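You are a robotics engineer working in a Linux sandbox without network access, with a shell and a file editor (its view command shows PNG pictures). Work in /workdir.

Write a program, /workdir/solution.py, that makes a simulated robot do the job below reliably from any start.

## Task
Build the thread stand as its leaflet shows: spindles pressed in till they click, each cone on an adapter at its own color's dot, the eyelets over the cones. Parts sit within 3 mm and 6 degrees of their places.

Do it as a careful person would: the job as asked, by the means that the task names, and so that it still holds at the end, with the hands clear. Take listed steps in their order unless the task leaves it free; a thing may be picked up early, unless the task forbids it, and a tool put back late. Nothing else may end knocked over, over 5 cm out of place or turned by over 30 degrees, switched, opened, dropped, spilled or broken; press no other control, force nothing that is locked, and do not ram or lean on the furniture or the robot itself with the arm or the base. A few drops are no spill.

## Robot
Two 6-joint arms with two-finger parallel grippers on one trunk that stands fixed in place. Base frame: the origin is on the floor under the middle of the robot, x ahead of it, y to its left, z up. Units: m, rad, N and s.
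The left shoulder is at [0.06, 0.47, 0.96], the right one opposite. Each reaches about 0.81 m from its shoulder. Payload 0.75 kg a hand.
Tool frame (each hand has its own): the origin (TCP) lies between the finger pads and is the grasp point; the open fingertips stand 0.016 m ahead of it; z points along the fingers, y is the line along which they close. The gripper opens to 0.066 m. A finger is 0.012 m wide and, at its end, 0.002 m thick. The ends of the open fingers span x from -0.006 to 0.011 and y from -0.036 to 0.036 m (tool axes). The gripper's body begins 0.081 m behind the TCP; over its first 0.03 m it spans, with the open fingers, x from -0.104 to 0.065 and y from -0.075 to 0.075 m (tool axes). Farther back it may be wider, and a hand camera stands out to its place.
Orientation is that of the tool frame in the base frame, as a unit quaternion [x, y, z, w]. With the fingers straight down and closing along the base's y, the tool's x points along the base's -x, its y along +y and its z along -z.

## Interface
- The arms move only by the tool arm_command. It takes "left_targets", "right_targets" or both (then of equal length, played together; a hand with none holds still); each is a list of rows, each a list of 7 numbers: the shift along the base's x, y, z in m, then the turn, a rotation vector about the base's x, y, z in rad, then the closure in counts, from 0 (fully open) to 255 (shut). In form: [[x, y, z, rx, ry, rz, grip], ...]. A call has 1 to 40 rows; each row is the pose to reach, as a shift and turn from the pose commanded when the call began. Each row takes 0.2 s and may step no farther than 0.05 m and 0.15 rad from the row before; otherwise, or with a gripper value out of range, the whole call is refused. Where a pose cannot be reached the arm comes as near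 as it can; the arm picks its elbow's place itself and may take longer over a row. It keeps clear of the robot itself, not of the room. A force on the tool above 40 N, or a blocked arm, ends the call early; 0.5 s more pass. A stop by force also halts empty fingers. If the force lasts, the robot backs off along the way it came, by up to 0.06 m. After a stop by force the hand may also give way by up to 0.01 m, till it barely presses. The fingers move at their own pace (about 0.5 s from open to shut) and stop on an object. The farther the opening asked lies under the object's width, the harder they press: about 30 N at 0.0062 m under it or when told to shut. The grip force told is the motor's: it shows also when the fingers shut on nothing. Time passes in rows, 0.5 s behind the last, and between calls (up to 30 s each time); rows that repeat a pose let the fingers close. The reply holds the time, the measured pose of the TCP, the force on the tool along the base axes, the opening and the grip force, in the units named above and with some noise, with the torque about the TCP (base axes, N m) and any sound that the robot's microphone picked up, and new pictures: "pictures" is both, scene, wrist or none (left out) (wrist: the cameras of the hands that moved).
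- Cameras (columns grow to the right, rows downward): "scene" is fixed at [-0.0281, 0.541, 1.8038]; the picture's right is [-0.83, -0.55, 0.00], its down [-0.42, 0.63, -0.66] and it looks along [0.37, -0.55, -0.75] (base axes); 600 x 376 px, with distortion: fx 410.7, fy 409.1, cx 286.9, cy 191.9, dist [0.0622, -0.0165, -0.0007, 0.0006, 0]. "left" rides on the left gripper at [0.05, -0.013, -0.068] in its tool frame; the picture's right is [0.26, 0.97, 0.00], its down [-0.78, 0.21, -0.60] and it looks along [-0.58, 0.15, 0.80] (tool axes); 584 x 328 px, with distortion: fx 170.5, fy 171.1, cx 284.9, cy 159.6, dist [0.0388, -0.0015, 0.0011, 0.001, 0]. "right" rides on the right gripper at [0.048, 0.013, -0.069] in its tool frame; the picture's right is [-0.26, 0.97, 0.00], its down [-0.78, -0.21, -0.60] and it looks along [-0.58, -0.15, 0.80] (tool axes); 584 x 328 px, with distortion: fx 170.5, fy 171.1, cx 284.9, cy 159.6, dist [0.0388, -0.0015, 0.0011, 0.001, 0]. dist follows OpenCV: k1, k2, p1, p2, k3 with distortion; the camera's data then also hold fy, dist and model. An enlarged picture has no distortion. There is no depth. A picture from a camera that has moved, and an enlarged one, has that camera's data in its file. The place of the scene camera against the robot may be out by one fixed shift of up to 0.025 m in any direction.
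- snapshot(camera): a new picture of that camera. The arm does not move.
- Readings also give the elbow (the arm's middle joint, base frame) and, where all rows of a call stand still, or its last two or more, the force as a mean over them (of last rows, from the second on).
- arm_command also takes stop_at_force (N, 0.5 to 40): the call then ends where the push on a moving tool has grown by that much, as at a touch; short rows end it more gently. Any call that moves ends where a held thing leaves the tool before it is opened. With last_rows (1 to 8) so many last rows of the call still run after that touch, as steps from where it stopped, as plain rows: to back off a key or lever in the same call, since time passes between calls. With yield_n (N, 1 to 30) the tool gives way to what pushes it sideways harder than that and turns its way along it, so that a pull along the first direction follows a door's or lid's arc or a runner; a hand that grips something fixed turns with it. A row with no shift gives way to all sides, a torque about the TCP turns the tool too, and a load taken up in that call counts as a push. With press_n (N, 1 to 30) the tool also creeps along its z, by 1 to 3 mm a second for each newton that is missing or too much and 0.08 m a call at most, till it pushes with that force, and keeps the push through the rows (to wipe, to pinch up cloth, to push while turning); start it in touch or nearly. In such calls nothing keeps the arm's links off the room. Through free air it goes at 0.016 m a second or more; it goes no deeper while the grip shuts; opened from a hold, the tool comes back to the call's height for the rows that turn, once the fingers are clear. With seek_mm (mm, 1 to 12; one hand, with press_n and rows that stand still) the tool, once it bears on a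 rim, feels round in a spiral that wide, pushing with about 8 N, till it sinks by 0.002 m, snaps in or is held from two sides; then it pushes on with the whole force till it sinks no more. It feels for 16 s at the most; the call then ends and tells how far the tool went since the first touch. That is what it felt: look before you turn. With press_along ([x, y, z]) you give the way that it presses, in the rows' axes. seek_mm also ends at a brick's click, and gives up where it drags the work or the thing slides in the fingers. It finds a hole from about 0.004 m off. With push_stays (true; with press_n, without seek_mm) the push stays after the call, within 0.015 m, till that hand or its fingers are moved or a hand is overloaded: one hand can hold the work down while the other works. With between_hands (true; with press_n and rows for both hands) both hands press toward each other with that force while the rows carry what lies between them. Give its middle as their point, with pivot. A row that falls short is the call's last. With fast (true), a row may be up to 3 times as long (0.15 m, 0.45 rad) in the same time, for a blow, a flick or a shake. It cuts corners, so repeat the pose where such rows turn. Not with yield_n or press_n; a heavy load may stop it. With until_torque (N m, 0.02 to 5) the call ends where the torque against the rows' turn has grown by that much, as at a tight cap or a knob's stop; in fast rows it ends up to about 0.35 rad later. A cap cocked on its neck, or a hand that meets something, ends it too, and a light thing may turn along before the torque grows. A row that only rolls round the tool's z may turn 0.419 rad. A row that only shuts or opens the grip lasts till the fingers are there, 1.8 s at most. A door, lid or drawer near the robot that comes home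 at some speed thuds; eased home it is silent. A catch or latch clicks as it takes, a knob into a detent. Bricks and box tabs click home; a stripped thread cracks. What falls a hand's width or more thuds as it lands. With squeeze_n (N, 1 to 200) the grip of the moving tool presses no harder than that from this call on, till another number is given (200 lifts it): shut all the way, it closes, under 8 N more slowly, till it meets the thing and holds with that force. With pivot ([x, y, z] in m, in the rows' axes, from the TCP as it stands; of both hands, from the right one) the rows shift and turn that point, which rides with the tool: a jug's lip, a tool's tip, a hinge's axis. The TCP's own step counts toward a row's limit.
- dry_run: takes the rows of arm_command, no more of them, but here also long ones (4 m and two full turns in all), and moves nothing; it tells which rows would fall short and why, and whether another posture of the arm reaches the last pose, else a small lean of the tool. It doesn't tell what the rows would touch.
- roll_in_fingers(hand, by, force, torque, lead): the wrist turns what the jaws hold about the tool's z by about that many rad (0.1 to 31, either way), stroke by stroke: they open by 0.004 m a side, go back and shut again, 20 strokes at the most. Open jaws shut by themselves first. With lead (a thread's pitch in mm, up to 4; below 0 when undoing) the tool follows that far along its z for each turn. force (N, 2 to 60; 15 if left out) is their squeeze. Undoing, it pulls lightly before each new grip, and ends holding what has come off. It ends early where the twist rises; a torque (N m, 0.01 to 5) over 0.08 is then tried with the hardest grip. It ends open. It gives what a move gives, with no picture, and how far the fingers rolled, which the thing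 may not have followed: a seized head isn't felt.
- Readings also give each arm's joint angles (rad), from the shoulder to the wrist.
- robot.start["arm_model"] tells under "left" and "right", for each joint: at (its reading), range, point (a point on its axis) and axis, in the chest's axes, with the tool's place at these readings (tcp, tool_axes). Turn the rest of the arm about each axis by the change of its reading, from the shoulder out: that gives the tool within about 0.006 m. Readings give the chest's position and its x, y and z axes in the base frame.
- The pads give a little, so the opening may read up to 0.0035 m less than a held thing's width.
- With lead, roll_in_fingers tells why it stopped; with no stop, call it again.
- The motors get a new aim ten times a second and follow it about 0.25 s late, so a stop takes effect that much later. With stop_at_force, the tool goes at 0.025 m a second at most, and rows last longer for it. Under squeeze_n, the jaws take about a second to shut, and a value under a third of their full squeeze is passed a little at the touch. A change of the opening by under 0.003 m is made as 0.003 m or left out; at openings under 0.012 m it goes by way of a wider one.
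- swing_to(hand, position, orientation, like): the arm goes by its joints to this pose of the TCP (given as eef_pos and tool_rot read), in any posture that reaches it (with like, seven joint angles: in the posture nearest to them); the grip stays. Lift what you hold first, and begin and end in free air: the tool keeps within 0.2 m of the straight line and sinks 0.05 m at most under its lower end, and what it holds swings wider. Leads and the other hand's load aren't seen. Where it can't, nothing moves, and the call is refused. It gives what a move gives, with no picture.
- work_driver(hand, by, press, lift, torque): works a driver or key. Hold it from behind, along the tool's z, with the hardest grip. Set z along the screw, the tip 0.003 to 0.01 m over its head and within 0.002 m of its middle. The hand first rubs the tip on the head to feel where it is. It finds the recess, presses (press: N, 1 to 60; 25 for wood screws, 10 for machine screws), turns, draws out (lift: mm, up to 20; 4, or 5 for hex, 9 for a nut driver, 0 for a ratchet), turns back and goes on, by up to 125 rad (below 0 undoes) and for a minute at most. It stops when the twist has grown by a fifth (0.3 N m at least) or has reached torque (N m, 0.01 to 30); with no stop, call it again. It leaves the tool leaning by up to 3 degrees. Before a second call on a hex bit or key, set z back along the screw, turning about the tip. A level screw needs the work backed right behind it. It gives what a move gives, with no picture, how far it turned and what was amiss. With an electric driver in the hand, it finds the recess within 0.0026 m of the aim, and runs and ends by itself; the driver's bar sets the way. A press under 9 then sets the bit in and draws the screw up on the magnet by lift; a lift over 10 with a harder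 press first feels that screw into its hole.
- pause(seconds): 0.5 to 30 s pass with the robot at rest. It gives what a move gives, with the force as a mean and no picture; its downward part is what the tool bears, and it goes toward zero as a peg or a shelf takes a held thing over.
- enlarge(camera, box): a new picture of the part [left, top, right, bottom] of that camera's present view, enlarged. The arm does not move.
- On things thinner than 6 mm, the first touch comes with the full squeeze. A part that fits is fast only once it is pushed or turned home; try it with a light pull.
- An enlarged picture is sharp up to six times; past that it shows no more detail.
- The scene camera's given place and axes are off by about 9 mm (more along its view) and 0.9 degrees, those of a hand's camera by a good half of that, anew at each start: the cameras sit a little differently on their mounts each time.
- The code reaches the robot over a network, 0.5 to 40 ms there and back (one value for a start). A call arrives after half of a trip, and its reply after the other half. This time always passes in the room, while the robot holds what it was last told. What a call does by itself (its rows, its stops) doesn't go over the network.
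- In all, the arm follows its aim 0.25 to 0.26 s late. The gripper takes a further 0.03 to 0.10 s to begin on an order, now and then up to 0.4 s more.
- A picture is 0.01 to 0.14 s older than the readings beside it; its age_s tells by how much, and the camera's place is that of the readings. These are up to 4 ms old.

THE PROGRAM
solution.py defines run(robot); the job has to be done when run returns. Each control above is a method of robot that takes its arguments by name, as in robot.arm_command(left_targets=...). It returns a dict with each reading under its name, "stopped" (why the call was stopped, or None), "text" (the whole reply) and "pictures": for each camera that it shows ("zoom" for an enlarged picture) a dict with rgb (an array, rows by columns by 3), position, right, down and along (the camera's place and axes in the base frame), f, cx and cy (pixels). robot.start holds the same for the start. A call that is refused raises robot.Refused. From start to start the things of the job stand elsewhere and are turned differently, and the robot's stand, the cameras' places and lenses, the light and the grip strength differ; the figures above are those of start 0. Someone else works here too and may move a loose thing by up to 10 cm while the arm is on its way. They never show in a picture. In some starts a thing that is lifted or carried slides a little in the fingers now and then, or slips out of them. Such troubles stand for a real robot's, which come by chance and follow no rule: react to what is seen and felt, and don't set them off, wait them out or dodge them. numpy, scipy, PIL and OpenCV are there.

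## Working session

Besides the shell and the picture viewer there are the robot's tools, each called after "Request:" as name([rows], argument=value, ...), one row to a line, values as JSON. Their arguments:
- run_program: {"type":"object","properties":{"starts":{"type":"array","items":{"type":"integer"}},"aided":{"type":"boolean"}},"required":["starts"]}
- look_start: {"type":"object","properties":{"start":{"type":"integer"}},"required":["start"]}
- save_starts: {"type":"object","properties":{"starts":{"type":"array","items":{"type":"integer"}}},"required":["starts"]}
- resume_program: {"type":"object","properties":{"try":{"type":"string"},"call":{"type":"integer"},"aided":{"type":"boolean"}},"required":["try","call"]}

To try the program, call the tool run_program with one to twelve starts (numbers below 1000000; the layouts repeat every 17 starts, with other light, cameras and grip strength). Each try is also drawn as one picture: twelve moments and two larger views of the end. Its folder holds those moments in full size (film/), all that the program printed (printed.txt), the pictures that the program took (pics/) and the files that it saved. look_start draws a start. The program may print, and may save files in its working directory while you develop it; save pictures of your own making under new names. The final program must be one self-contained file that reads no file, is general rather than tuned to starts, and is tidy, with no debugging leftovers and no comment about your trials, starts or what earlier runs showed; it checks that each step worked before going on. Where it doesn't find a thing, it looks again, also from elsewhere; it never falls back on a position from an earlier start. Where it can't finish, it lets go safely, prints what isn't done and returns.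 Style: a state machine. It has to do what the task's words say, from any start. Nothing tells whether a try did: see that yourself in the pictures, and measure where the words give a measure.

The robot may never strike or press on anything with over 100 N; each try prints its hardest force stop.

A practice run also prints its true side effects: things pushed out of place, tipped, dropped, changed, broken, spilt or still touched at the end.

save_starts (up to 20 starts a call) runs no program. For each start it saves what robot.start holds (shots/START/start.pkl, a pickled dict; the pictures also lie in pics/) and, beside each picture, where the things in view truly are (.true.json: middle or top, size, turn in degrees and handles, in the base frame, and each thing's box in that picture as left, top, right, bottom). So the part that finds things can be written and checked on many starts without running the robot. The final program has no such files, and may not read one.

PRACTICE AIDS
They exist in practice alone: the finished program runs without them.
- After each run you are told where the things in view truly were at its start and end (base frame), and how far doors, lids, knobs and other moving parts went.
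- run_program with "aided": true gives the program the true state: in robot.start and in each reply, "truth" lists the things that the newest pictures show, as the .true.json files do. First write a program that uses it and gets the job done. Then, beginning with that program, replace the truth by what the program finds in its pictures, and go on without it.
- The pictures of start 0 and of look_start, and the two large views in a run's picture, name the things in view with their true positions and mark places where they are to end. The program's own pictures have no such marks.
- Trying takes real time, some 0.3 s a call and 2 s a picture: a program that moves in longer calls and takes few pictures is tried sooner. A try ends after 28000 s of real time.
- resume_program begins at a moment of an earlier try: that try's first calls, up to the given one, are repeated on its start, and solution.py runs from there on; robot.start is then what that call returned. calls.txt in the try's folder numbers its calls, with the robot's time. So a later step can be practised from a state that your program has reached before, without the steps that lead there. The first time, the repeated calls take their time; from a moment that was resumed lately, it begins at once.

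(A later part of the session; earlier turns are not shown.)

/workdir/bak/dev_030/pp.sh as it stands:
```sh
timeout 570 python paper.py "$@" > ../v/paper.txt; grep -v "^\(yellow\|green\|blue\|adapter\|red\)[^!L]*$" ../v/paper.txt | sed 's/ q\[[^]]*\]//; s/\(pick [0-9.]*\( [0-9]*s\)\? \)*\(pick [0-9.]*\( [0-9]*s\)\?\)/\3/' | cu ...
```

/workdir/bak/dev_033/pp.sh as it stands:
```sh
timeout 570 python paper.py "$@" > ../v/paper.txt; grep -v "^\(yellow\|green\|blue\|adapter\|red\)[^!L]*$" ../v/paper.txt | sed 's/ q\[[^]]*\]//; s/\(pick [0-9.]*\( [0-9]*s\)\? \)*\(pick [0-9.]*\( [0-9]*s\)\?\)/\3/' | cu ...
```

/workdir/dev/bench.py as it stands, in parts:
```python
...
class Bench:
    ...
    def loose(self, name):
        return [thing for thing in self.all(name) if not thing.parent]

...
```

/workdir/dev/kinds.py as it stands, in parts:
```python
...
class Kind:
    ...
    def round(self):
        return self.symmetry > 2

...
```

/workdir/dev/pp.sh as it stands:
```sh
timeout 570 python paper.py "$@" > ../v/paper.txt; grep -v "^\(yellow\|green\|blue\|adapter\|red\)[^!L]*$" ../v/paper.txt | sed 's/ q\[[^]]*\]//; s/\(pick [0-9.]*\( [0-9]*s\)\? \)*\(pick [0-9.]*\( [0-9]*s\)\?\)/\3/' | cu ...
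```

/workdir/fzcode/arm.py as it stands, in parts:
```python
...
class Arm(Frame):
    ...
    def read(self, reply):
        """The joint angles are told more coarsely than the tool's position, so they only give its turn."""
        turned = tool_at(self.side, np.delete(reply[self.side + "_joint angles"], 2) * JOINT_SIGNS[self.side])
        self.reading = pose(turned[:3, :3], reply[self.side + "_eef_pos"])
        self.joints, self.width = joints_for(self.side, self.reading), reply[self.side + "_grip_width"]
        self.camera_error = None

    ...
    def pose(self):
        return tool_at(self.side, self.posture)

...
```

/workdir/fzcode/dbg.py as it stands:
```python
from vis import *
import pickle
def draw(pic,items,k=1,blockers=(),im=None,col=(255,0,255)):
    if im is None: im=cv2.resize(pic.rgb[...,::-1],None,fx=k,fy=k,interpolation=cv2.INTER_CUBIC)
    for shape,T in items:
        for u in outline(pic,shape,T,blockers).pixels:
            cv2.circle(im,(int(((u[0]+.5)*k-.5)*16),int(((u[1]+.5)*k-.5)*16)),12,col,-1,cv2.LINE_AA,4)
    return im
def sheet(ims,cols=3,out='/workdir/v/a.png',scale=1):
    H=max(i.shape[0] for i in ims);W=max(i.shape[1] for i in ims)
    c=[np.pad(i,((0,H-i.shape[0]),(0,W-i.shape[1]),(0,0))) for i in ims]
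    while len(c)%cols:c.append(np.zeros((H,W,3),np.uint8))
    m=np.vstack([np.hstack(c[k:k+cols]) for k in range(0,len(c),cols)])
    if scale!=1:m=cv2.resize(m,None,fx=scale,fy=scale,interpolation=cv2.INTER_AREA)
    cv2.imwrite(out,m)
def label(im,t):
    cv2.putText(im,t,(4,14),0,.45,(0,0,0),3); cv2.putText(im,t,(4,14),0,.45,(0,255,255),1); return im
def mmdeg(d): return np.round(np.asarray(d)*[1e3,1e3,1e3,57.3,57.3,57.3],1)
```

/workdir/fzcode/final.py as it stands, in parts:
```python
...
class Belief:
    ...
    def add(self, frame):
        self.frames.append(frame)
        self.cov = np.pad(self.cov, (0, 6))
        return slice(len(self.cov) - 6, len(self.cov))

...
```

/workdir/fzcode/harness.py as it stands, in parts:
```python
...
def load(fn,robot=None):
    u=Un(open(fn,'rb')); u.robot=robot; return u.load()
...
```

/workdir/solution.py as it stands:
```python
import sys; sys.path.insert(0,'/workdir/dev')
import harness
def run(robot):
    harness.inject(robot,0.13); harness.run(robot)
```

View /workdir/v/a.png

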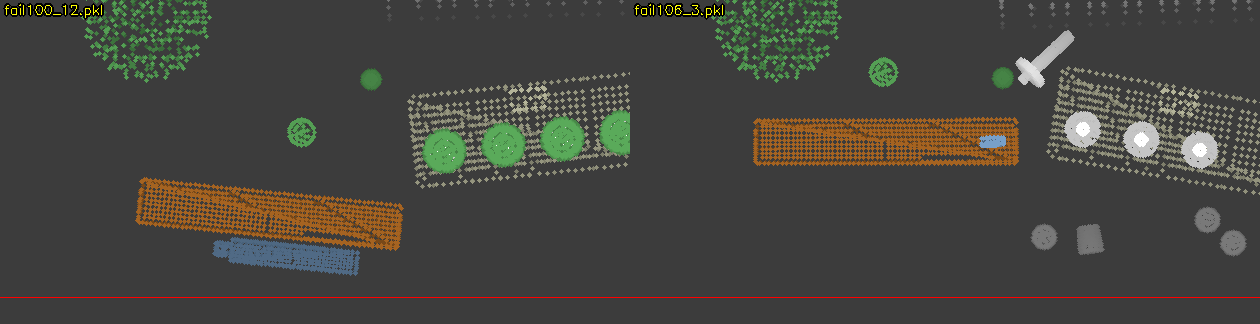

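```bash
pkill -f fuzz.py; cd /workdir; ls runs/039_start352 | head -30; ls runs/039_start352/film; cat runs/039_start352/printed.txt | head -40; grep -n "==\|GRIP\|!!\|spool" runs/039_start352/log.txt | head -120
```

```text
calls.txt
film
film.png
log.txt
moves.pkl
ov
pics
printed.txt
solution.py
st
truth.pkl
00_0s.png
01_51s.png
02_99s.png
03_154s.png
04_216s.png
05_328s.png
06_460s.png
07_627s.png
08_822s.png
09_963s.png
10_1084s.png
11_1202s.png
#83 DROP spindle left at [0.5  0.11 1.04] row 12/15
#85 hand_over: the left hand was stopped on its way
#288 check_seat: the spindle is not home
#450 DROP red cone right at [ 0.57 -0.41  1.1 ] row 12/28
#452 line_up: the right hand was stopped on its way
#615 make_room: no mast is within sight and reach
done 14 calls 730 wall 2018 cpu 223 rss 272
1:== call 0 CALIBRATE  done 0 wall 0 cpu 0
10:== call 6 SURVEY  done 0 wall 11 cpu 1
20:   #13 scene new spool sh0.62 cov0.93 sup51 d[ 0.1  0.1 -0.2  0.  -0.   0. ]
40:   #16 left spool sh0.70 cov0.95 sup21 d[-1.6  0.6  0.  -0.2 -0.1  0.1]
48:   #18 left spool sh0.63 cov0.89 sup48 d[ 0.4 -0.1 -0.4 -0.  -0.   0. ]
81:== call 27 NEXT_STEP  done 0 wall 139 cpu 25
82:== call 27 PICK spindle done 0 wall 139 cpu 25
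83:      GRIP right h41 w11/25 l60 c1.2 at [0.48 0.08 0.96] tilt 0
101:== call 36 LINE_UP spindle done 0 wall 160 cpu 27
168:== call 61 PRESS_HOME spindle done 0 wall 214 cpu 32
189:== call 71 CHECK_SEAT spindle done 0 wall 228 cpu 32
193:== call 72 NEXT_STEP spindle done 1 wall 229 cpu 33
194:== call 72 PICK spindle done 1 wall 229 cpu 33
197:      GRIP left h18 w11/25 l-60 c1.2 at [0.52 0.16 0.93] tilt 72
221:== call 82 HAND_OVER spindle done 1 wall 265 cpu 42
223:!! #83 DROP spindle left at [0.5  0.11 1.04] row 12/15
227:!! hand_over: the left hand was stopped on its way
228:== call 85 RECOVER spindle done 1 wall 278 cpu 43
229:== call 85 SURVEY spindle done 1 wall 278 cpu 43
246:   #93 scene spool FAILED
252:   #93 scene new spool sh0.68 cov0.87 sup56 d[ 0.   0.  -0.1 -0.  -0.   0. ]
268:   #98 left spool sh0.61 cov0.87 sup18 d[ 0.   0.1  0.  -0.   0.   0. ]
302:== call 107 PICK spindle done 1 wall 344 cpu 51
303:      GRIP left h2 w4/18 l90 c2.3 at [0.5  0.28 0.92] tilt 102
319:== call 117 HAND_OVER spindle done 1 wall 368 cpu 55
323:      GRIP right h40 w11/25 l30 c0.9 at [0.46 0.12 1.05] tilt 92
348:== call 131 LINE_UP spindle done 1 wall 457 cpu 72
391:== call 146 PRESS_HOME spindle done 1 wall 498 cpu 76
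412:== call 156 CHECK_SEAT spindle done 1 wall 516 cpu 77
416:== call 157 NEXT_STEP spindle done 2 wall 517 cpu 77
417:== call 157 PICK spindle done 2 wall 517 cpu 77
420:      GRIP left h2 w4/18 l90 c2.3 at [0.43 0.21 0.92] tilt 103
445:== call 169 HAND_OVER spindle done 2 wall 544 cpu 80
450:      GRIP right h40 w11/25 l30 c0.9 at [0.46 0.12 1.05] tilt 93
468:== call 184 LINE_UP spindle done 2 wall 637 cpu 94
521:== call 203 PRESS_HOME spindle done 2 wall 692 cpu 99
537:== call 211 CHECK_SEAT spindle done 2 wall 706 cpu 99
541:== call 212 NEXT_STEP spindle done 3 wall 706 cpu 99
542:== call 212 PICK spindle done 3 wall 706 cpu 99
543:== call 212 MAKE_ROOM spindle done 3 wall 708 cpu 100
544:== call 212 PICK mast done 3 wall 708 cpu 101
547:      GRIP left h102 w8/22 l-45 c2.1 at [0.48 0.03 0.99] tilt 0
572:== call 222 SET_DOWN mast done 3 wall 739 cpu 105
592:== call 229 PICK spindle done 3 wall 772 cpu 109
593:      GRIP left h2 w4/12 l90 c3.5 at [ 0.5  -0.01  0.92] tilt 102
620:== call 238 HAND_OVER spindle done 3 wall 794 cpu 112
624:      GRIP right h31 w11/25 l15 c0.5 at [ 0.46 -0.08  1.03] tilt 25
655:== call 253 LINE_UP spindle done 3 wall 876 cpu 122
693:== call 266 PRESS_HOME spindle done 3 wall 902 cpu 125
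729:== call 282 CHECK_SEAT spindle done 3 wall 929 cpu 126
746:!! check_seat: the spindle is not home
747:== call 288 RECOVER spindle done 3 wall 937 cpu 127
748:== call 288 SURVEY spindle done 3 wall 937 cpu 127
766:   #295 scene spool sh0.69 cov0.89 sup57 d[ 0.1  0.  -0.1 -0.  -0.   0. ]
776:   #298 left spool sh0.71 cov0.88 sup36 d[-0.1  0.  -0.1 -0.  -0.  -0. ]
784:   #300 left spool sh0.73 cov0.85 sup57 d[-0.1 -0.  -0.2 -0.   0.   0. ]
823:== call 309 CHECK_SEAT spindle done 3 wall 986 cpu 133
828:== call 311 NEXT_STEP spindle done 4 wall 987 cpu 134
829:== call 311 PICK adapter done 4 wall 987 cpu 134
830:      GRIP right h19 w22/36 l30 c1.3 at [ 0.48 -0.08  0.92] tilt 0
854:== call 320 LINE_UP adapter done 4 wall 1010 cpu 137
885:== call 333 PRESS_HOME adapter done 4 wall 1034 cpu 139
906:== call 343 CHECK_SEAT adapter done 4 wall 1053 cpu 139
910:== call 344 NEXT_STEP adapter done 5 wall 1055 cpu 139
911:== call 344 PICK adapter done 5 wall 1055 cpu 139
912:      GRIP right h19 w22/36 l30 c1.3 at [ 0.47 -0.19  0.92] tilt 0
934:== call 354 LINE_UP adapter done 5 wall 1075 cpu 142
977:== call 367 PRESS_HOME adapter done 5 wall 1101 cpu 145
1000:== call 377 CHECK_SEAT adapter done 5 wall 1122 cpu 145
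1005:== call 378 NEXT_STEP adapter done 6 wall 1123 cpu 146
1006:== call 378 PICK adapter done 6 wall 1123 cpu 146
1007:      GRIP right h19 w22/36 l15 c1.2 at [ 0.47 -0.27  0.92] tilt 0
1024:== call 387 LINE_UP adapter done 6 wall 1141 cpu 148
1068:== call 400 PRESS_HOME adapter done 6 wall 1168 cpu 151
1089:== call 410 CHECK_SEAT adapter done 6 wall 1191 cpu 151
1094:== call 411 NEXT_STEP adapter done 7 wall 1192 cpu 151
1095:== call 411 PICK adapter done 7 wall 1192 cpu 151
1096:      GRIP right h19 w22/36 l15 c1.2 at [ 0.47 -0.36  0.92] tilt 0
1119:== call 420 LINE_UP adapter done 7 wall 1213 cpu 154
1151:== call 429 PRESS_HOME adapter done 7 wall 1235 cpu 156
1172:== call 439 CHECK_SEAT adapter done 7 wall 1256 cpu 156
1177:== call 440 NEXT_STEP adapter done 8 wall 1257 cpu 157
1178:== call 440 PICK red cone done 8 wall 1257 cpu 157
1179:      GRIP right h56 w34/48 l45 c0.5 at [ 0.5  -0.6   0.95] tilt 0
1202:== call 449 LINE_UP red cone done 8 wall 1276 cpu 159
1204:!! #450 DROP red cone right at [ 0.57 -0.41  1.1 ] row 12/28
1208:!! line_up: the right hand was stopped on its way
1209:== call 452 RECOVER red cone done 8 wall 1286 cpu 160
1210:== call 452 SURVEY red cone done 8 wall 1286 cpu 160
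1227:   #460 scene spool sh0.70 cov0.89 sup57 d[-0. -0. -0. -0. -0.  0.]
1244:   #465 left spool sh0.64 cov0.86 sup20 d[ 0.  0. -0. -0.  0.  0.]
1282:== call 474 PICK red cone done 8 wall 1336 cpu 168
1283:      GRIP right h26 w40/54 l-120 c1.9 at [ 0.64 -0.36  0.93] tilt 102
1312:== call 483 SET_DOWN red cone done 8 wall 1360 cpu 171
1333:== call 490 PICK red cone done 8 wall 1412 cpu 178
1334:      GRIP right h58 w34/48 l-60 c1.1 at [ 0.44 -0.23  0.93] tilt 100
1362:== call 499 LINE_UP red cone done 8 wall 1432 cpu 180
1400:== call 512 PRESS_HOME red cone done 8 wall 1471 cpu 185
1414:== call 519 CHECK_SEAT red cone done 8 wall 1486 cpu 185
1418:== call 520 NEXT_STEP red cone done 9 wall 1487 cpu 186
1419:== call 520 PICK yellow cone done 9 wall 1487 cpu 186
1420:      GRIP right h55 w34/48 l30 c0.4 at [ 0.54 -0.43  0.95] tilt 0
1446:== call 530 LINE_UP yellow cone done 9 wall 1510 cpu 188
1484:== call 543 PRESS_HOME yellow cone done 9 wall 1541 cpu 191
1498:== call 550 CHECK_SEAT yellow cone done 9 wall 1560 cpu 191
1502:== call 551 NEXT_STEP yellow cone done 10 wall 1561 cpu 191
1503:== call 551 PICK green cone done 10 wall 1561 cpu 191
1504:      GRIP right h55 w34/48 l30 c0.4 at [ 0.46 -0.44  0.95] tilt 0
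1527:== call 560 LINE_UP green cone done 10 wall 1578 cpu 193
1571:== call 575 PRESS_HOME green cone done 10 wall 1610 cpu 195
1585:== call 582 CHECK_SEAT green cone done 10 wall 1626 cpu 195
1589:== call 583 NEXT_STEP green cone done 11 wall 1627 cpu 195
1590:== call 583 PICK blue cone done 11 wall 1627 cpu 195
1591:      GRIP right h55 w34/48 l15 c0.5 at [ 0.57 -0.53  0.95] tilt 0
1615:== call 593 LINE_UP blue cone done 11 wall 1645 cpu 197
1653:== call 606 PRESS_HOME blue cone done 11 wall 1674 cpu 200
1669:== call 614 CHECK_SEAT blue cone done 11 wall 1699 cpu 200
1673:== call 615 NEXT_STEP blue cone done 12 wall 1700 cpu 200
1674:== call 615 PICK mast done 12 wall 1700 cpu 200
1675:== call 615 MAKE_ROOM mast done 12 wall 1700 cpu 200
```

```bash
cd /workdir/dev; python - <<'EOF'
from harness import *
for f in sorted(glob.glob('/workdir/runs/039_start352/st/*')):
    if any(k in f for k in ('0027_PICK','0082','0107','0229','0309','zend')):
        B=load(f); s=B.bench.one('spool'); print(f[-22:], s and s.pose[:3,3], [ (t.middle).round(3).tolist() for t in B.bench.loose('spindle')])
EOF
sed -n 1673,1730p /workdir/runs/039_start352/log.txt | grep -i "mast\|==\|!!"; sed -n 572,592p /workdir/runs/039_start352/log.txt
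```

```text
rt352/st/0027_PICK.pkl [0.58 0.12 0.91] [[0.477, 0.08, 0.963], [0.5, 0.285, 0.922], [0.427, 0.214, 0.922], [0.517, 0.162, 0.934]]
/st/0082_HAND_OVER.pkl [0.58 0.12 0.91] [[0.503, 0.284, 0.921], [0.43, 0.213, 0.922]]
rt352/st/0107_PICK.pkl [0.66 0.14 0.91] [[0.503, 0.284, 0.921], [0.43, 0.213, 0.921], [0.503, -0.01, 0.922]]
rt352/st/0229_PICK.pkl [0.66 0.14 0.91] [[0.503, -0.01, 0.922]]
st/0309_CHECK_SEAT.pkl [0.66 0.14 0.91] []
rt352/st/0730_zend.pkl [0.66 0.14 0.91] []
== call 615 NEXT_STEP blue cone done 12 wall 1700 cpu 200
== call 615 PICK mast done 12 wall 1700 cpu 200
== call 615 MAKE_ROOM mast done 12 wall 1700 cpu 200
!! make_room: no mast is within sight and reach
== call 615 RECOVER mast done 12 wall 1700 cpu 200
== call 615 SURVEY mast done 12 wall 1700 cpu 200
   #623 scene mast sh0.89 cov0.77 sup35 d[-0.  0.  0. -0. -0.  0.]
   #626 left mast sh0.76 cov0.86 sup182 d[ 0.4 -0.1  1.2 -0.2  0.   0.1]
== call 637 PICK mast done 12 wall 1742 cpu 204
== call 222 SET_DOWN mast done 3 wall 739 cpu 105
#223 l 40 rows g255  F[-6.  -2.  -1.2] w7.0  
#224 l 3 rows g255  F[-2.1 -0.3 -1.4] w7.0  
      travel 3 legs miss [ 0.7  0.6 -1.   0.2 -0.1 -0.4] q[ 0.3   0.55  1.28 -0.68  1.63  2.06] off[ 1.33 -0.84  1.23 -1.81  1.46 -1.53] st[1.01 0.97 1.13 0.63 1.13 1.35]
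   #225 left mast sh0.72 cov0.81 sup127 d[-0.8  0.3 -0.1 -0.1 -0.5 -0.5]
   #225 left mast sh0.72 cov0.81 sup127 d[-2.1  7.1 -1.2 -0.1 -0.5 -0.5]
   #225 left mast sh0.72 cov0.81 sup127 d[-3.4 13.8 -2.3 -0.  -0.5 -0.5]
   #225 left mast FAILED
   #225 left mast FAILED
   #225 left mast sh0.71 cov0.81 sup125 d[-0.6  0.2 -0.  -0.  -0.4 -0.5]
   #225 left mast sh0.72 cov0.81 sup127 d[-0.8  0.3 -0.1 -0.1 -0.5 -0.5]
   #225 left mast sh0.71 cov0.81 sup125 d[-0.6  0.2 -0.  -0.  -0.4 -0.5]
#226 l 10 rows g255  F[-1.6  0.1  0.9] w7.0  
      glide miss [-0.5 -0.1  1.7 -0.1  0.1  0.1]
#227 l 2 rows g170  F[-0.8  0.2 -0.5] w22.2  
#228 l 8 rows g170  F[-0.2  0.  -0.4] w22.2  
      glide miss [-0.3  0.7  1.1  0.  -0.   0.1]
   #229 left base sh0.66 cov0.99 sup42 d[  9.7 -17.   -1.2   1.1   0.6  -0.2]
   #229 left vase sh0.41 cov0.63 sup8 d[ 0.8 -0.1 -0.   0.   0.  -0. ]
   #229 left mast sh0.81 cov0.93 sup147 d[-0.9  2.7  4.4  0.3  0.2 -0.2]
== call 229 PICK spindle done 3 wall 772 cpu 109
```

```bash
cd /workdir/dev; cat build.py; python build.py /workdir/solution.py; awk 'length>120' /workdir/solution.py; wc /workdir/solution.py; python -m pyflakes /workdir/solution.py 2>&1 | head; python - <<'EOF'
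import ast,re
s=open('/workdir/solution.py').read(); t=ast.parse(s)
names=set()
for n in ast.walk(t):
    if isinstance(n,(ast.FunctionDef,ast.ClassDef)): names.add(n.name)
for n in t.body:
    if isinstance(n,ast.Assign):
        for x in ast.walk(n.targets[0]):
            if isinstance(x,ast.Name): names.add(x.id)
print([n for n in names if len(re.findall(r'\b'+n+r'\b',s))<2])
EOF
sed -n 1,60p /workdir/solution.py; sh pp.sh 3 8 2>&1 | tail -34
```

```text
"""concatenate the modules into one file: build.py [out]"""
import re,sys
HEAD='''"""Builds the thread stand: spindles, adapters, cones, mast and guide bar, in the leaflet's order.

The parts are found by fitting their shapes to the pictures. One filter keeps the poses of all things together with
the errors of arms and cameras, so that each part is steered by where it is seen against its seat. The job itself is
the state machine `Builder` at the end.
"""
from collections import namedtuple
from dataclasses import dataclass
from enum import Enum, auto
from functools import cached_property, lru_cache
from itertools import permutations

import cv2
import numpy as np
from scipy.spatial import ConvexHull
from scipy.spatial.transform import Rotation
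'''
out=[HEAD.rstrip('\n')]
for m in 'geo kin shapes vis belief arm kinds bench plan job'.split():
    lines=[l for l in open(f'/workdir/dev/{m}.py').read().split('\n') if not re.match(r'(from \S+ )?import ',l)]
    out.append('\n'.join(lines).strip('\n'))
open(sys.argv[1] if len(sys.argv)>1 else '/workdir/dev/final.py','w').write('\n\n\n'.join(out).replace('Rotation\n\n\n#','Rotation\n\n#')+'\n')
  2452  14705 119012 /workdir/solution.py
python3.13: No module named pyflakes
['survey', 'set_down', 'check_seat', 'run', 'make_room', 'next_step', 'press_home', 'line_up', 'finish', 'recover', 'calibrate', 'hand_over']
"""Builds the thread stand: spindles, adapters, cones, mast and guide bar, in the leaflet's order.

The parts are found by fitting their shapes to the pictures. One filter keeps the poses of all things together with
the errors of arms and cameras, so that each part is steered by where it is seen against its seat. The job itself is
the state machine `Builder` at the end.
"""
from collections import namedtuple
from dataclasses import dataclass
from enum import Enum, auto
from functools import cached_property, lru_cache
from itertools import permutations

import cv2
import numpy as np
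from scipy.spatial import ConvexHull
from scipy.spatial.transform import Rotation

# ---------------------------------------------------------------- geometry

MM = 0.001
DEG = np.pi / 180
EX, EY, EZ = np.eye(3)


def unit(v):
    v = np.asarray(v, float)
    return v / np.maximum(np.linalg.norm(v, axis=-1, keepdims=True), 1e-12)


def rot(vector):
    return cv2.Rodrigues(np.asarray(vector, float))[0]


def rotvec(R):
    return Rotation.from_matrix(R).as_rotvec()


def pose(R=None, p=(0, 0, 0)):
    T = np.eye(4)
    if R is not None:
        T[:3, :3] = R
    T[:3, 3] = p
    return T


def shift(x=0.0, y=0.0, z=0.0):
    return pose(None, (x, y, z))


def inv(T):
    return pose(T[:3, :3].T, -T[:3, :3].T @ T[:3, 3])


def apply(T, points):
    return np.asarray(points, float) @ T[:3, :3].T + T[:3, 3]


def moved(T, d):
    """T shifted by d[:3] and turned about its own origin by d[3:], both in the outer axes."""
    return pose(rot(d[3:]) @ T[:3, :3], T[:3, 3] + d[:3])
== L8
spindle pick 5.3 3s L:h26 w11/25 l105 c0.4 pass 2.2[0.13 0.02 0.12] 6s R:h50 w11/25 l30 c1.3 seat 0.2
spindle pick 5.3 3s L:h16 w11/25 l-75 c0.7 pass 2.2[0.18 0.01 0.13] R:h50 w11/25 l30 c1.3 seat 0.2
spindle pick 5.4 L:h24 w11/25 l105 c0.9 pass 1.7[0.16 0.03 0.12] 6s R:h50 w11/25 l0 c1.4 seat 0.0
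spindle pick 10.2 3s R:h25 w11/25 l90 c1.1 LAY 8.7[ 0.43 -0.36] yaw-54 pick 3.1 R:h27 w11/25 l60 c1.4 seat 1.1
mast    pick 1.6 R:h78 w24/38 l30 c1.3 seat 0.2
bar     pick 12.5 R:h20 w32/42 l15 c3.0 LAY 3.7[ 0.46 -0.56] yaw58 pick 3.5 R:h20 w32/42 l15 c2.8 seat 0.6
cpu 77
== L3
spindle pick 4.3 3s R:h41 w11/25 l75 c1.3 seat 2.4
spindle pick 5.4 7s L:h16 w11/25 l-75 c0.7 pass 2.5[0.17 0.04 0.12] 3s R:h50 w11/25 l30 c1.4 seat 0.2
spindle pick 6.3 L:h2 w4/18 l90 c2.6 pass 1.7[ 0.16 -0.02  0.16] 35s R:h31 w11/25 l15 c0.5 seat 0.1
spindle pick 11.2 5s L:h2 w4/14 l90 c4.6 pass 1.0[ 0.1  -0.12  0.1 ] 8s R:h23 w11/25 l0 c0.4 seat 0.0
mast    pick 2.1 R:h99 w24/38 l-45 c1.1 seat 0.7
bar     pick 3.9 R:h19 w32/42 l30 c3.4 seat 0.2
cpu 98
```

```bash
cd /workdir; cp solution.py bak/solution_v2.py; rm -rf bak/dev_040; mkdir bak/dev_040; cp dev/*.py bak/dev_040/
```

```text
(no output)
```

Request:
run_program(starts=[400,401,402,403,404,405,406,407,408,409])

```text
start 400: the program ran to its end; ended at 856 s after 565 calls; force stops 0; side effects: none; picture: runs/040_start400/film.png
truly, at the start (base frame, m): thread stand base middle [0.548, -0.171, 0.928], turned -93.0 degrees; cone adapter middle [0.447, -0.082, 0.922], turned 108.0 degrees; red thread cone middle [0.427, -0.526, 0.95], turned -169.0 degrees; cone adapter middle [0.438, -0.162, 0.922], turned 87.0 degrees; yellow thread cone middle [0.539, -0.408, 0.95], turned -135.0 degrees; cone adapter middle [0.437, -0.211, 0.922], turned -19.0 degrees; green thread cone middle [0.449, -0.357, 0.95], turned 164.0 degrees; cone adapter middle [0.452, -0.281, 0.922], turned -8.0 degrees; blue thread cone middle [0.539, -0.561, 0.95], turned -25.0 degrees; flat mast middle [0.496, 0.01, 0.994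], turned -82.0 degrees; thread guide bar middle [0.634, -0.441, 0.917], turned -94.0 degrees; cone spindle middle [0.421, 0.294, 0.92], turned -156.0 degrees; cone spindle middle [0.474, 0.179, 0.963], turned -82.0 degrees; cone spindle middle [0.482, 0.121, 0.963], turned -82.0 degrees; cone spindle middle [0.489, 0.064, 0.963], turned -82.0 degrees; spindle rack middle [0.481, 0.127, 0.923], turned -82.0 degrees
truly, at the end (base frame, m): thread stand base middle [0.548, -0.171, 0.928], turned -93.0 degrees; red thread cone middle [0.541, -0.071, 0.972], turned -82.0 degrees; yellow thread cone middle [0.535, -0.136, 0.972], turned -108.0 degrees; green thread cone middle [0.531, -0.203, 0.972], turned 176.0 degrees; blue thread cone middle [0.529, -0.269, 0.972], turned 91.0 degrees; flat mast middle [0.582, -0.173, 0.994], turned -93.0 degrees; thread guide bar middle [0.56, -0.172, 1.063], turned -93.0 degrees; cone spindle middle [0.528, -0.269, 0.954], turned 57.0 degrees
truly, parts that move: glue drawer slides from 0 (shut) to 320 (open) mm: 0 at the start, 0 to 0 on the way, 0 at the end; spares drawer slides from 0 (shut) to 320 (open) mm: 0 at the start, 0 to 0 on the way, 0 at the end
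the thread stand is built

start 401: the program ran to its end; ended at 923 s after 606 calls; force stops 0; side effects: none; picture: runs/040_start401/film.png
truly, at the start (base frame, m): thread stand base middle [0.466, -0.262, 0.928], turned -96.0 degrees; cone adapter middle [0.344, -0.11, 0.922], turned 2.0 degrees; red thread cone middle [0.376, -0.653, 0.95], turned -70.0 degrees; cone adapter middle [0.343, -0.178, 0.922], turned -89.0 degrees; yellow thread cone middle [0.437, -0.463, 0.95], turned -89.0 degrees; cone adapter middle [0.343, -0.288, 0.922], turned -62.0 degrees; green thread cone middle [0.362, -0.488, 0.95], turned -161.0 degrees; cone adapter middle [0.348, -0.386, 0.922], turned 165.0 degrees; blue thread cone middle [0.414, -0.559, 0.95], turned -99.0 degrees; flat mast middle [0.363, -0.032, 0.994], turned -98.0 degrees; thread guide bar middle [0.511, -0.52, 0.917], turned -89.0 degrees; cone spindle middle [0.455, 0.233, 0.922], turned -57.0 degrees; cone spindle middle [0.35, 0.183, 0.922], turned -169.0 degrees; cone spindle middle [0.38, 0.079, 0.963], turned -98.0 degrees; cone spindle middle [0.371, 0.022, 0.963], turned -98.0 degrees; flower vase middle [0.65, -0.57, 1.009], turned 90.0 degrees
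truly, at the end (base frame, m): thread stand base middle [0.466, -0.262, 0.928], turned -96.0 degrees; red thread cone middle [0.463, -0.164, 0.972], turned -141.0 degrees; yellow thread cone middle [0.455, -0.227, 0.972], turned -66.0 degrees; green thread cone middle [0.449, -0.292, 0.972], turned -138.0 degrees; blue thread cone middle [0.441, -0.359, 0.972], turned -75.0 degrees; flat mast middle [0.5, -0.266, 0.994], turned -96.0 degrees; thread guide bar middle [0.478, -0.263, 1.063], turned -96.0 degrees; cone spindle middle [0.442, -0.359, 0.954], turned -173.0 degrees
truly, parts that move: glue drawer slides from 0 (shut) to 320 (open) mm: 0 at the start, 0 to 0 on the way, 0 at the end; spares drawer slides from 0 (shut) to 320 (open) mm: 0 at the start, 0 to 0 on the way, 0 at the end
line_up: the right hand was stopped on its way
pick: the red cone is not where it was
the thread stand is built

start 402: the program ran to its end; ended at 956 s after 588 calls; force stops 0; side effects: none; picture: runs/040_start402/film.png
truly, at the start (base frame, m): thread stand base middle [0.526, -0.162, 0.928], turned -95.0 degrees; cone adapter middle [0.408, -0.062, 0.922], turned 94.0 degrees; red thread cone middle [0.417, -0.527, 0.95], turned -1.0 degrees; cone adapter middle [0.412, -0.216, 0.922], turned -121.0 degrees; yellow thread cone middle [0.496, -0.355, 0.95], turned -61.0 degrees; cone adapter middle [0.37, -0.272, 0.922], turned 39.0 degrees; green thread cone middle [0.4, -0.416, 0.95], turned -87.0 degrees; cone adapter middle [0.424, -0.298, 0.922], turned -22.0 degrees; blue thread cone middle [0.469, -0.439, 0.95], turned -180.0 degrees; flat mast middle [0.429, 0.066, 0.994], turned -106.0 degrees; thread guide bar middle [0.593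, -0.458, 0.917], turned -90.0 degrees; cone spindle middle [0.465, 0.36, 0.922], turned 128.0 degrees; cone spindle middle [0.513, 0.203, 0.922], turned -46.0 degrees; cone spindle middle [0.522, 0.141, 0.922], turned 48.0 degrees; cone spindle middle [0.394, 0.164, 0.922], turned 157.0 degrees; spindle rack middle [0.462, 0.179, 0.923], turned -106.0 degrees
truly, at the end (base frame, m): thread stand base middle [0.526, -0.162, 0.928], turned -95.0 degrees; red thread cone middle [0.519, -0.063, 0.972], turned 54.0 degrees; yellow thread cone middle [0.513, -0.128, 0.972], turned -36.0 degrees; green thread cone middle [0.509, -0.193, 0.972], turned -77.0 degrees; blue thread cone middle [0.503, -0.259, 0.972], turned -155.0 degrees; flat mast middle [0.56, -0.165, 0.994], turned -95.0 degrees; thread guide bar middle [0.538, -0.163, 1.063], turned -95.0 degrees; cone spindle middle [0.52, -0.062, 0.954], turned 45.0 degrees; cone spindle middle [0.504, -0.26, 0.954], turned -8.0 degrees
truly, parts that move: yellow thread drawer slides from 0 (shut) to 135 (open) mm: 0 at the start, 0 to 0 on the way, 0 at the end; spares drawer slides from 0 (shut) to 320 (open) mm: 0 at the start, 0 to 0 on the way, 0 at the end; glue drawer slides from 0 (shut) to 320 (open) mm: 0 at the start, 0 to 0 on the way, 0 at the end
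pick: the adapter is not where it was
the thread stand is built

start 403: the program ran to its end; ended at 919 s after 620 calls; force stops 0; side effects: none; picture: runs/040_start403/film.png
truly, at the start (base frame, m): thread stand base middle [0.577, -0.201, 0.928], turned -92.0 degrees; cone adapter middle [0.483, -0.081, 0.922], turned 165.0 degrees; red thread cone middle [0.492, -0.603, 0.95], turned -95.0 degrees; cone adapter middle [0.469, -0.189, 0.922], turned -106.0 degrees; yellow thread cone middle [0.535, -0.429, 0.95], turned -108.0 degrees; cone adapter middle [0.467, -0.274, 0.922], turned -81.0 degrees; green thread cone middle [0.452, -0.442, 0.95], turned -13.0 degrees; cone adapter middle [0.463, -0.359, 0.922], turned -150.0 degrees; blue thread cone middle [0.56, -0.539, 0.95], turned -87.0 degrees; flat mast middle [0.485, 0.02, 0.994], turned -87.0 degrees; thread guide bar middle [0.634, -0.508, 0.917], turned -89.0 degrees; cone spindle middle [0.51, 0.279, 0.922], turned 83.0 degrees; cone spindle middle [0.436, 0.209, 0.922], turned -5.0 degrees; cone spindle middle [0.524, 0.155, 0.934], turned 6.0 degrees; cone spindle middle [0.483, 0.074, 0.963], turned -87.0 degrees; spindle rack middle [0.479, 0.138, 0.923], turned -87.0 degrees
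truly, at the end (base frame, m): thread stand base middle [0.577, -0.201, 0.928], turned -92.0 degrees; cone adapter middle [0.566, -0.101, 0.944], turned 143.0 degrees; red thread cone middle [0.565, -0.101, 0.972], turned -37.0 degrees; yellow thread cone middle [0.565, -0.166, 0.972], turned -64.0 degrees; green thread cone middle [0.562, -0.232, 0.972], turned 16.0 degrees; blue thread cone middle [0.56, -0.3, 0.972], turned -73.0 degrees; flat mast middle [0.611, -0.202, 0.994], turned -92.0 degrees; thread guide bar middle [0.59, -0.201, 1.063], turned -92.0 degrees; cone spindle middle [0.561, -0.299, 0.954], turned -70.0 degrees
truly, parts that move: glue drawer slides from 0 (shut) to 320 (open) mm: 0 at the start, 0 to 0 on the way, 0 at the end; spares drawer slides from 0 (shut) to 320 (open) mm: 0 at the start, 0 to 0 on the way, 0 at the end
press_home: the red cone does not go on
the thread stand is built

start 404: the program ran to its end; ended at 899 s after 560 calls; force stops 0; side effects: none; picture: runs/040_start404/film.png
truly, at the start (base frame, m): thread stand base middle [0.501, -0.234, 0.928], turned -97.0 degrees; cone adapter middle [0.392, -0.123, 0.922], turned 44.0 degrees; red thread cone middle [0.486, -0.619, 0.95], turned 110.0 degrees; cone adapter middle [0.387, -0.2, 0.922], turned -70.0 degrees; yellow thread cone middle [0.503, -0.439, 0.95], turned 103.0 degrees; cone adapter middle [0.4, -0.258, 0.922], turned -99.0 degrees; green thread cone middle [0.418, -0.421, 0.95], turned -149.0 degrees; cone adapter middle [0.389, -0.344, 0.922], turned 43.0 degrees; blue thread cone middle [0.428, -0.547, 0.95], turned -90.0 degrees; flat mast middle [0.396, -0.045, 0.994], turned -89.0 degrees; thread guide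 bar middle [0.597, -0.52, 0.917], turned -90.0 degrees; cone spindle middle [0.529, 0.196, 0.922], turned 59.0 degrees; cone spindle middle [0.393, 0.125, 0.963], turned -89.0 degrees; cone spindle middle [0.431, 0.043, 0.922], turned -138.0 degrees; cone spindle middle [0.437, -0.014, 0.935], turned 3.0 degrees; red thread drawer middle [0.766, 0.543, 1.086], slid to 0.0 (shut 0.0, open 0.135)
truly, at the end (base frame, m): thread stand base middle [0.501, -0.234, 0.928], turned -97.0 degrees; cone adapter middle [0.476, -0.331, 0.944], turned 112.0 degrees; red thread cone middle [0.499, -0.133, 0.972], turned -121.0 degrees; yellow thread cone middle [0.49, -0.199, 0.972], turned 142.0 degrees; green thread cone middle [0.483, -0.266, 0.972], turned -142.0 degrees; blue thread cone middle [0.476, -0.33, 0.972], turned -52.0 degrees; flat mast middle [0.535, -0.238, 0.994], turned -97.0 degrees; thread guide bar middle [0.513, -0.236, 1.063], turned -97.0 degrees; cone spindle middle [0.499, -0.134, 0.954], turned -67.0 degrees; cone spindle middle [0.476, -0.331, 0.954], turned 123.0 degrees
truly, parts that move: red thread drawer slides from 0 (shut) to 135 (open) mm: 0 at the start, 0 to 0 on the way, 0 at the end; spares drawer slides from 0 (shut) to 320 (open) mm: 0 at the start, 0 to 0 on the way, 0 at the end; glue drawer slides from 0 (shut) to 320 (open) mm: 0 at the start, 0 to 0 on the way, 0 at the end
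make_room: no red cone is within sight and reach
make_room: no red cone is within sight and reach
the thread stand is built

start 405: the program ran to its end; ended at 806 s after 524 calls; force stops 0; side effects: none; picture: runs/040_start405/film.png
truly, at the start (base frame, m): thread stand base middle [0.513, -0.216, 0.928], turned -94.0 degrees; cone adapter middle [0.389, -0.111, 0.922], turned -38.0 degrees; red thread cone middle [0.396, -0.533, 0.95], turned -180.0 degrees; cone adapter middle [0.414, -0.25, 0.922], turned -64.0 degrees; yellow thread cone middle [0.44, -0.411, 0.95], turned -67.0 degrees; cone adapter middle [0.392, -0.186, 0.922], turned -111.0 degrees; green thread cone middle [0.353, -0.388, 0.95], turned -99.0 degrees; cone adapter middle [0.418, -0.34, 0.922], turned -1.0 degrees; blue thread cone middle [0.436, -0.598, 0.95], turned -101.0 degrees; flat mast middle [0.368, -0.021, 0.994], turned -87.0 degrees; thread guide bar middle [0.528, -0.503, 0.917], turned -88.0 degrees; cone spindle middle [0.431, 0.252, 0.922], turned 142.0 degrees; cone spindle middle [0.359, 0.149, 0.963], turned -87.0 degrees; cone spindle middle [0.438, 0.045, 0.922], turned 32.0 degrees; cone spindle middle [0.365, 0.033, 0.963], turned -87.0 degrees; thread stand leaflet middle [0.691, -0.229, 1.042], turned -90.0 degrees
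truly, at the end (base frame, m): thread stand base middle [0.513, -0.216, 0.928], turned -94.0 degrees; cone adapter middle [0.501, -0.181, 0.944], turned -41.0 degrees; red thread cone middle [0.506, -0.115, 0.972], turned -124.0 degrees; cone adapter middle [0.506, -0.116, 0.944], turned -41.0 degrees; yellow thread cone middle [0.502, -0.181, 0.972], turned -41.0 degrees; cone adapter middle [0.496, -0.247, 0.944], turned -116.0 degrees; green thread cone middle [0.496, -0.246, 0.972], turned -88.0 degrees; cone adapter middle [0.492, -0.313, 0.944], turned 39.0 degrees; blue thread cone middle [0.492, -0.313, 0.972], turned -59.0 degrees; flat mast middle [0.547, -0.218, 0.994], turned -94.0 degrees; thread guide bar middle [0.525, -0.217, 1.063], turned -94.0 degrees; cone spindle middle [0.492, -0.313, 0.954], turned 167.0 degrees
truly, parts that move: glue drawer slides from 0 (shut) to 320 (open) mm: 0 at the start, 0 to 0 on the way, 0 at the end; spares drawer slides from 0 (shut) to 320 (open) mm: 0 at the start, 0 to 0 on the way, 0 at the end
the thread stand is built

start 406: the program ran to its end; ended at 956 s after 587 calls; force stops 0; side effects: none; picture: runs/040_start406/film.png
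truly, at the start (base frame, m): thread stand base middle [0.499, -0.165, 0.928], turned -86.0 degrees; cone adapter middle [0.323, -0.042, 0.922], turned 101.0 degrees; red thread cone middle [0.34, -0.456, 0.95], turned 90.0 degrees; cone adapter middle [0.391, -0.149, 0.922], turned -56.0 degrees; yellow thread cone middle [0.458, -0.403, 0.95], turned -116.0 degrees; cone adapter middle [0.338, -0.178, 0.922], turned -75.0 degrees; green thread cone middle [0.362, -0.331, 0.95], turned -138.0 degrees; cone adapter middle [0.353, -0.243, 0.922], turned -165.0 degrees; blue thread cone middle [0.425, -0.495, 0.95], turned -72.0 degrees; flat mast middle [0.365, 0.025, 0.994], turned -92.0 degrees; thread guide bar middle [0.536, -0.445, 0.917], turned -90.0 degrees; cone spindle middle [0.424, 0.295, 0.922], turned 177.0 degrees; cone spindle middle [0.331, 0.212, 0.922], turned -159.0 degrees; cone spindle middle [0.308, 0.131, 0.922], turned 179.0 degrees; cone spindle middle [0.4, 0.017, 0.922], turned -138.0 degrees; spindle rack middle [0.369, 0.142, 0.923], turned -92.0 degrees
truly, at the end (base frame, m): thread stand base middle [0.499, -0.165, 0.928], turned -86.0 degrees; red thread cone middle [0.478, -0.066, 0.972], turned 126.0 degrees; yellow thread cone middle [0.482, -0.132, 0.972], turned -97.0 degrees; green thread cone middle [0.486, -0.199, 0.972], turned -133.0 degrees; blue thread cone middle [0.493, -0.264, 0.972], turned -52.0 degrees; flat mast middle [0.533, -0.163, 0.994], turned -86.0 degrees; thread guide bar middle [0.511, -0.164, 1.063], turned -86.0 degrees; cone spindle middle [0.487, -0.199, 0.954], turned 118.0 degrees
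truly, parts that move: glue drawer slides from 0 (shut) to 320 (open) mm: 0 at the start, 0 to 0 on the way, 0 at the end; spares drawer slides from 0 (shut) to 320 (open) mm: 0 at the start, 0 to 0 on the way, 0 at the end
pick: the red cone is not where it was
the thread stand is built

start 407: the program ran to its end; ended at 934 s after 577 calls; force stops 0; side effects: none; picture: runs/040_start407/film.png
truly, at the start (base frame, m): thread stand base middle [0.512, -0.216, 0.928], turned -87.0 degrees; cone adapter middle [0.36, -0.062, 0.922], turned -110.0 degrees; red thread cone middle [0.357, -0.533, 0.95], turned 26.0 degrees; cone adapter middle [0.42, -0.224, 0.922], turned -107.0 degrees; yellow thread cone middle [0.444, -0.402, 0.95], turned -109.0 degrees; cone adapter middle [0.336, -0.155, 0.922], turned -41.0 degrees; green thread cone middle [0.365, -0.448, 0.95], turned -97.0 degrees; cone adapter middle [0.355, -0.288, 0.922], turned 52.0 degrees; blue thread cone middle [0.461, -0.5, 0.95], turned -5.0 degrees; flat mast middle [0.417, 0.023, 0.994], turned -85.0 degrees; thread guide bar middle [0.542, -0.519, 0.917], turned -92.0 degrees; cone spindle middle [0.357, 0.224, 0.922], turned -143.0 degrees; cone spindle middle [0.401, 0.192, 0.963], turned -85.0 degrees; cone spindle middle [0.407, 0.135, 0.963], turned -85.0 degrees; cone spindle middle [0.339, -0.015, 0.922], turned 71.0 degrees; thimble middle [0.54, -0.02, 0.92], turned 90.0 degrees
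truly, at the end (base frame, m): thread stand base middle [0.512, -0.216, 0.928], turned -87.0 degrees; cone adapter middle [0.504, -0.315, 0.944], turned 178.0 degrees; red thread cone middle [0.492, -0.117, 0.972], turned 45.0 degrees; yellow thread cone middle [0.496, -0.183, 0.972], turned -65.0 degrees; cone adapter middle [0.496, -0.183, 0.944], turned -51.0 degrees; green thread cone middle [0.501, -0.249, 0.972], turned -144.0 degrees; blue thread cone middle [0.505, -0.315, 0.972], turned 13.0 degrees; flat mast middle [0.546, -0.213, 0.994], turned -87.0 degrees; thread guide bar middle [0.524, -0.215, 1.063], turned -87.0 degrees; cone spindle middle [0.492, -0.118, 0.954], turned -102.0 degrees; cone spindle middle [0.504, -0.315, 0.954], turned -29.0 degrees
truly, parts that move: glue drawer slides from 0 (shut) to 320 (open) mm: 0 at the start, 0 to 0 on the way, 0 at the end; spares drawer slides from 0 (shut) to 320 (open) mm: 0 at the start, 0 to 0 on the way, 0 at the end
pick: the right hand was stopped
the thread stand is built

start 408: the program ran to its end; ended at 840 s after 548 calls; force stops 0; side effects: none; picture: runs/040_start408/film.png
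truly, at the start (base frame, m): thread stand base middle [0.54, -0.229, 0.928], turned -80.0 degrees; cone adapter middle [0.544, -0.033, 0.922], turned -39.0 degrees; red thread cone middle [0.484, -0.613, 0.95], turned 161.0 degrees; cone adapter middle [0.424, -0.166, 0.922], turned 99.0 degrees; yellow thread cone middle [0.495, -0.42, 0.95], turned -93.0 degrees; cone adapter middle [0.429, -0.25, 0.922], turned 44.0 degrees; green thread cone middle [0.424, -0.451, 0.95], turned 1.0 degrees; cone adapter middle [0.395, -0.323, 0.922], turned -99.0 degrees; blue thread cone middle [0.491, -0.503, 0.95], turned -83.0 degrees; flat mast middle [0.414, -0.01, 0.994], turned -104.0 degrees; thread guide bar middle [0.594, -0.57, 0.917], turned -92.0 degrees; cone spindle middle [0.481, 0.269, 0.922], turned 104.0 degrees; cone spindle middle [0.511, 0.154, 0.922], turned -130.0 degrees; cone spindle middle [0.441, 0.099, 0.963], turned -104.0 degrees; cone spindle middle [0.427, 0.042, 0.963], turned -104.0 degrees; red thread drawer middle [0.767, 0.543, 1.086], slid to 0.0 (shut 0.0, open 0.135)
truly, at the end (base frame, m): thread stand base middle [0.54, -0.229, 0.928], turned -80.0 degrees; cone adapter middle [0.543, -0.329, 0.944], turned -43.0 degrees; red thread cone middle [0.508, -0.133, 0.972], turned -115.0 degrees; yellow thread cone middle [0.521, -0.199, 0.972], turned -68.0 degrees; green thread cone middle [0.533, -0.263, 0.972], turned 26.0 degrees; blue thread cone middle [0.544, -0.328, 0.972], turned -73.0 degrees; flat mast middle [0.573, -0.224, 0.994], turned -80.0 degrees; thread guide bar middle [0.551, -0.227, 1.063], turned -80.0 degrees; cone spindle middle [0.532, -0.264, 0.954], turned 13.0 degrees; cone spindle middle [0.543, -0.329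, 0.954], turned -174.0 degrees; cone spindle middle [0.52, -0.199, 0.954], turned -139.0 degrees; cone spindle middle [0.509, -0.134, 0.954], turned -108.0 degrees
truly, parts that move: red thread drawer slides from 0 (shut) to 135 (open) mm: 0 at the start, 0 to 0 on the way, 0 at the end; glue drawer slides from 0 (shut) to 320 (open) mm: 0 at the start, 0 to 0 on the way, 0 at the end; spares drawer slides from 0 (shut) to 320 (open) mm: 0 at the start, 0 to 0 on the way, 0 at the end; bulb drawer slides from 0 (shut) to 320 (open) mm: 0 at the start, 0 to 0 on the way, 0 at the end
make_room: no bar is within sight and reach
make_room: no bar is within sight and reach
the thread stand is built

start 409: the program ran to its end; ended at 994 s after 509 calls; force stops 0; side effects: none; picture: runs/040_start409/film.png
truly, at the start (base frame, m): thread stand base middle [0.542, -0.17, 0.928], turned -102.0 degrees; cone adapter middle [0.523, 0.014, 0.922], turned 115.0 degrees; red thread cone middle [0.398, -0.437, 0.95], turned 126.0 degrees; cone adapter middle [0.434, -0.079, 0.922], turned -108.0 degrees; yellow thread cone middle [0.503, -0.355, 0.95], turned -90.0 degrees; cone adapter middle [0.394, -0.191, 0.922], turned -69.0 degrees; green thread cone middle [0.475, -0.418, 0.95], turned 5.0 degrees; cone adapter middle [0.39, -0.305, 0.922], turned -101.0 degrees; blue thread cone middle [0.468, -0.546, 0.95], turned 144.0 degrees; flat mast middle [0.426, 0.025, 0.994], turned -91.0 degrees; thread guide bar middle [0.581, -0.486, 0.917], turned -86.0 degrees; cone spindle middle [0.431, 0.317, 0.941], turned 69.0 degrees; cone spindle middle [0.483, 0.232, 0.922], turned 126.0 degrees; cone spindle middle [0.39, 0.107, 0.922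], turned -33.0 degrees; cone spindle middle [0.372, 0.088, 0.922], turned 56.0 degrees; spindle rack middle [0.428, 0.143, 0.923], turned -91.0 degrees
truly, at the end (base frame, m): thread stand base middle [0.542, -0.17, 0.928], turned -102.0 degrees; cone adapter middle [0.518, 0.329, 0.922], turned 155.0 degrees; red thread cone middle [0.398, -0.437, 0.95], turned 126.0 degrees; cone adapter middle [0.548, -0.07, 0.944], turned -139.0 degrees; yellow thread cone middle [0.503, -0.355, 0.95], turned -90.0 degrees; cone adapter middle [0.535, -0.134, 0.944], turned -96.0 degrees; green thread cone middle [0.475, -0.418, 0.95], turned 5.0 degrees; cone adapter middle [0.521, -0.199, 0.944], turned -114.0 degrees; blue thread cone middle [0.468, -0.546, 0.95], turned 144.0 degrees; flat mast middle [0.426, 0.025, 0.994], turned -91.0 degrees; thread guide bar middle [0.581, -0.486, 0.917], turned -86.0 degrees; cone spindle middle [0.548, -0.07, 0.954], turned 40.0 degrees; cone spindle middle [0.535, -0.135, 0.954], turned 156.0 degrees; cone spindle middle [0.507, -0.264, 0.954], turned 6.0 degrees; cone spindle middle [0.521, -0.199, 0.954], turned 28.0 degrees
truly, parts that move: glue drawer slides from 0 (shut) to 320 (open) mm: 0 at the start, 0 to 0 on the way, 0 at the end; spares drawer slides from 0 (shut) to 320 (open) mm: 0 at the start, 0 to 0 on the way, 0 at the end
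make_room: no spindle is within sight and reach
pick: the adapter is not where it was
not fitted: adapter, red cone, yellow cone, green cone, blue cone, mast, bar
```

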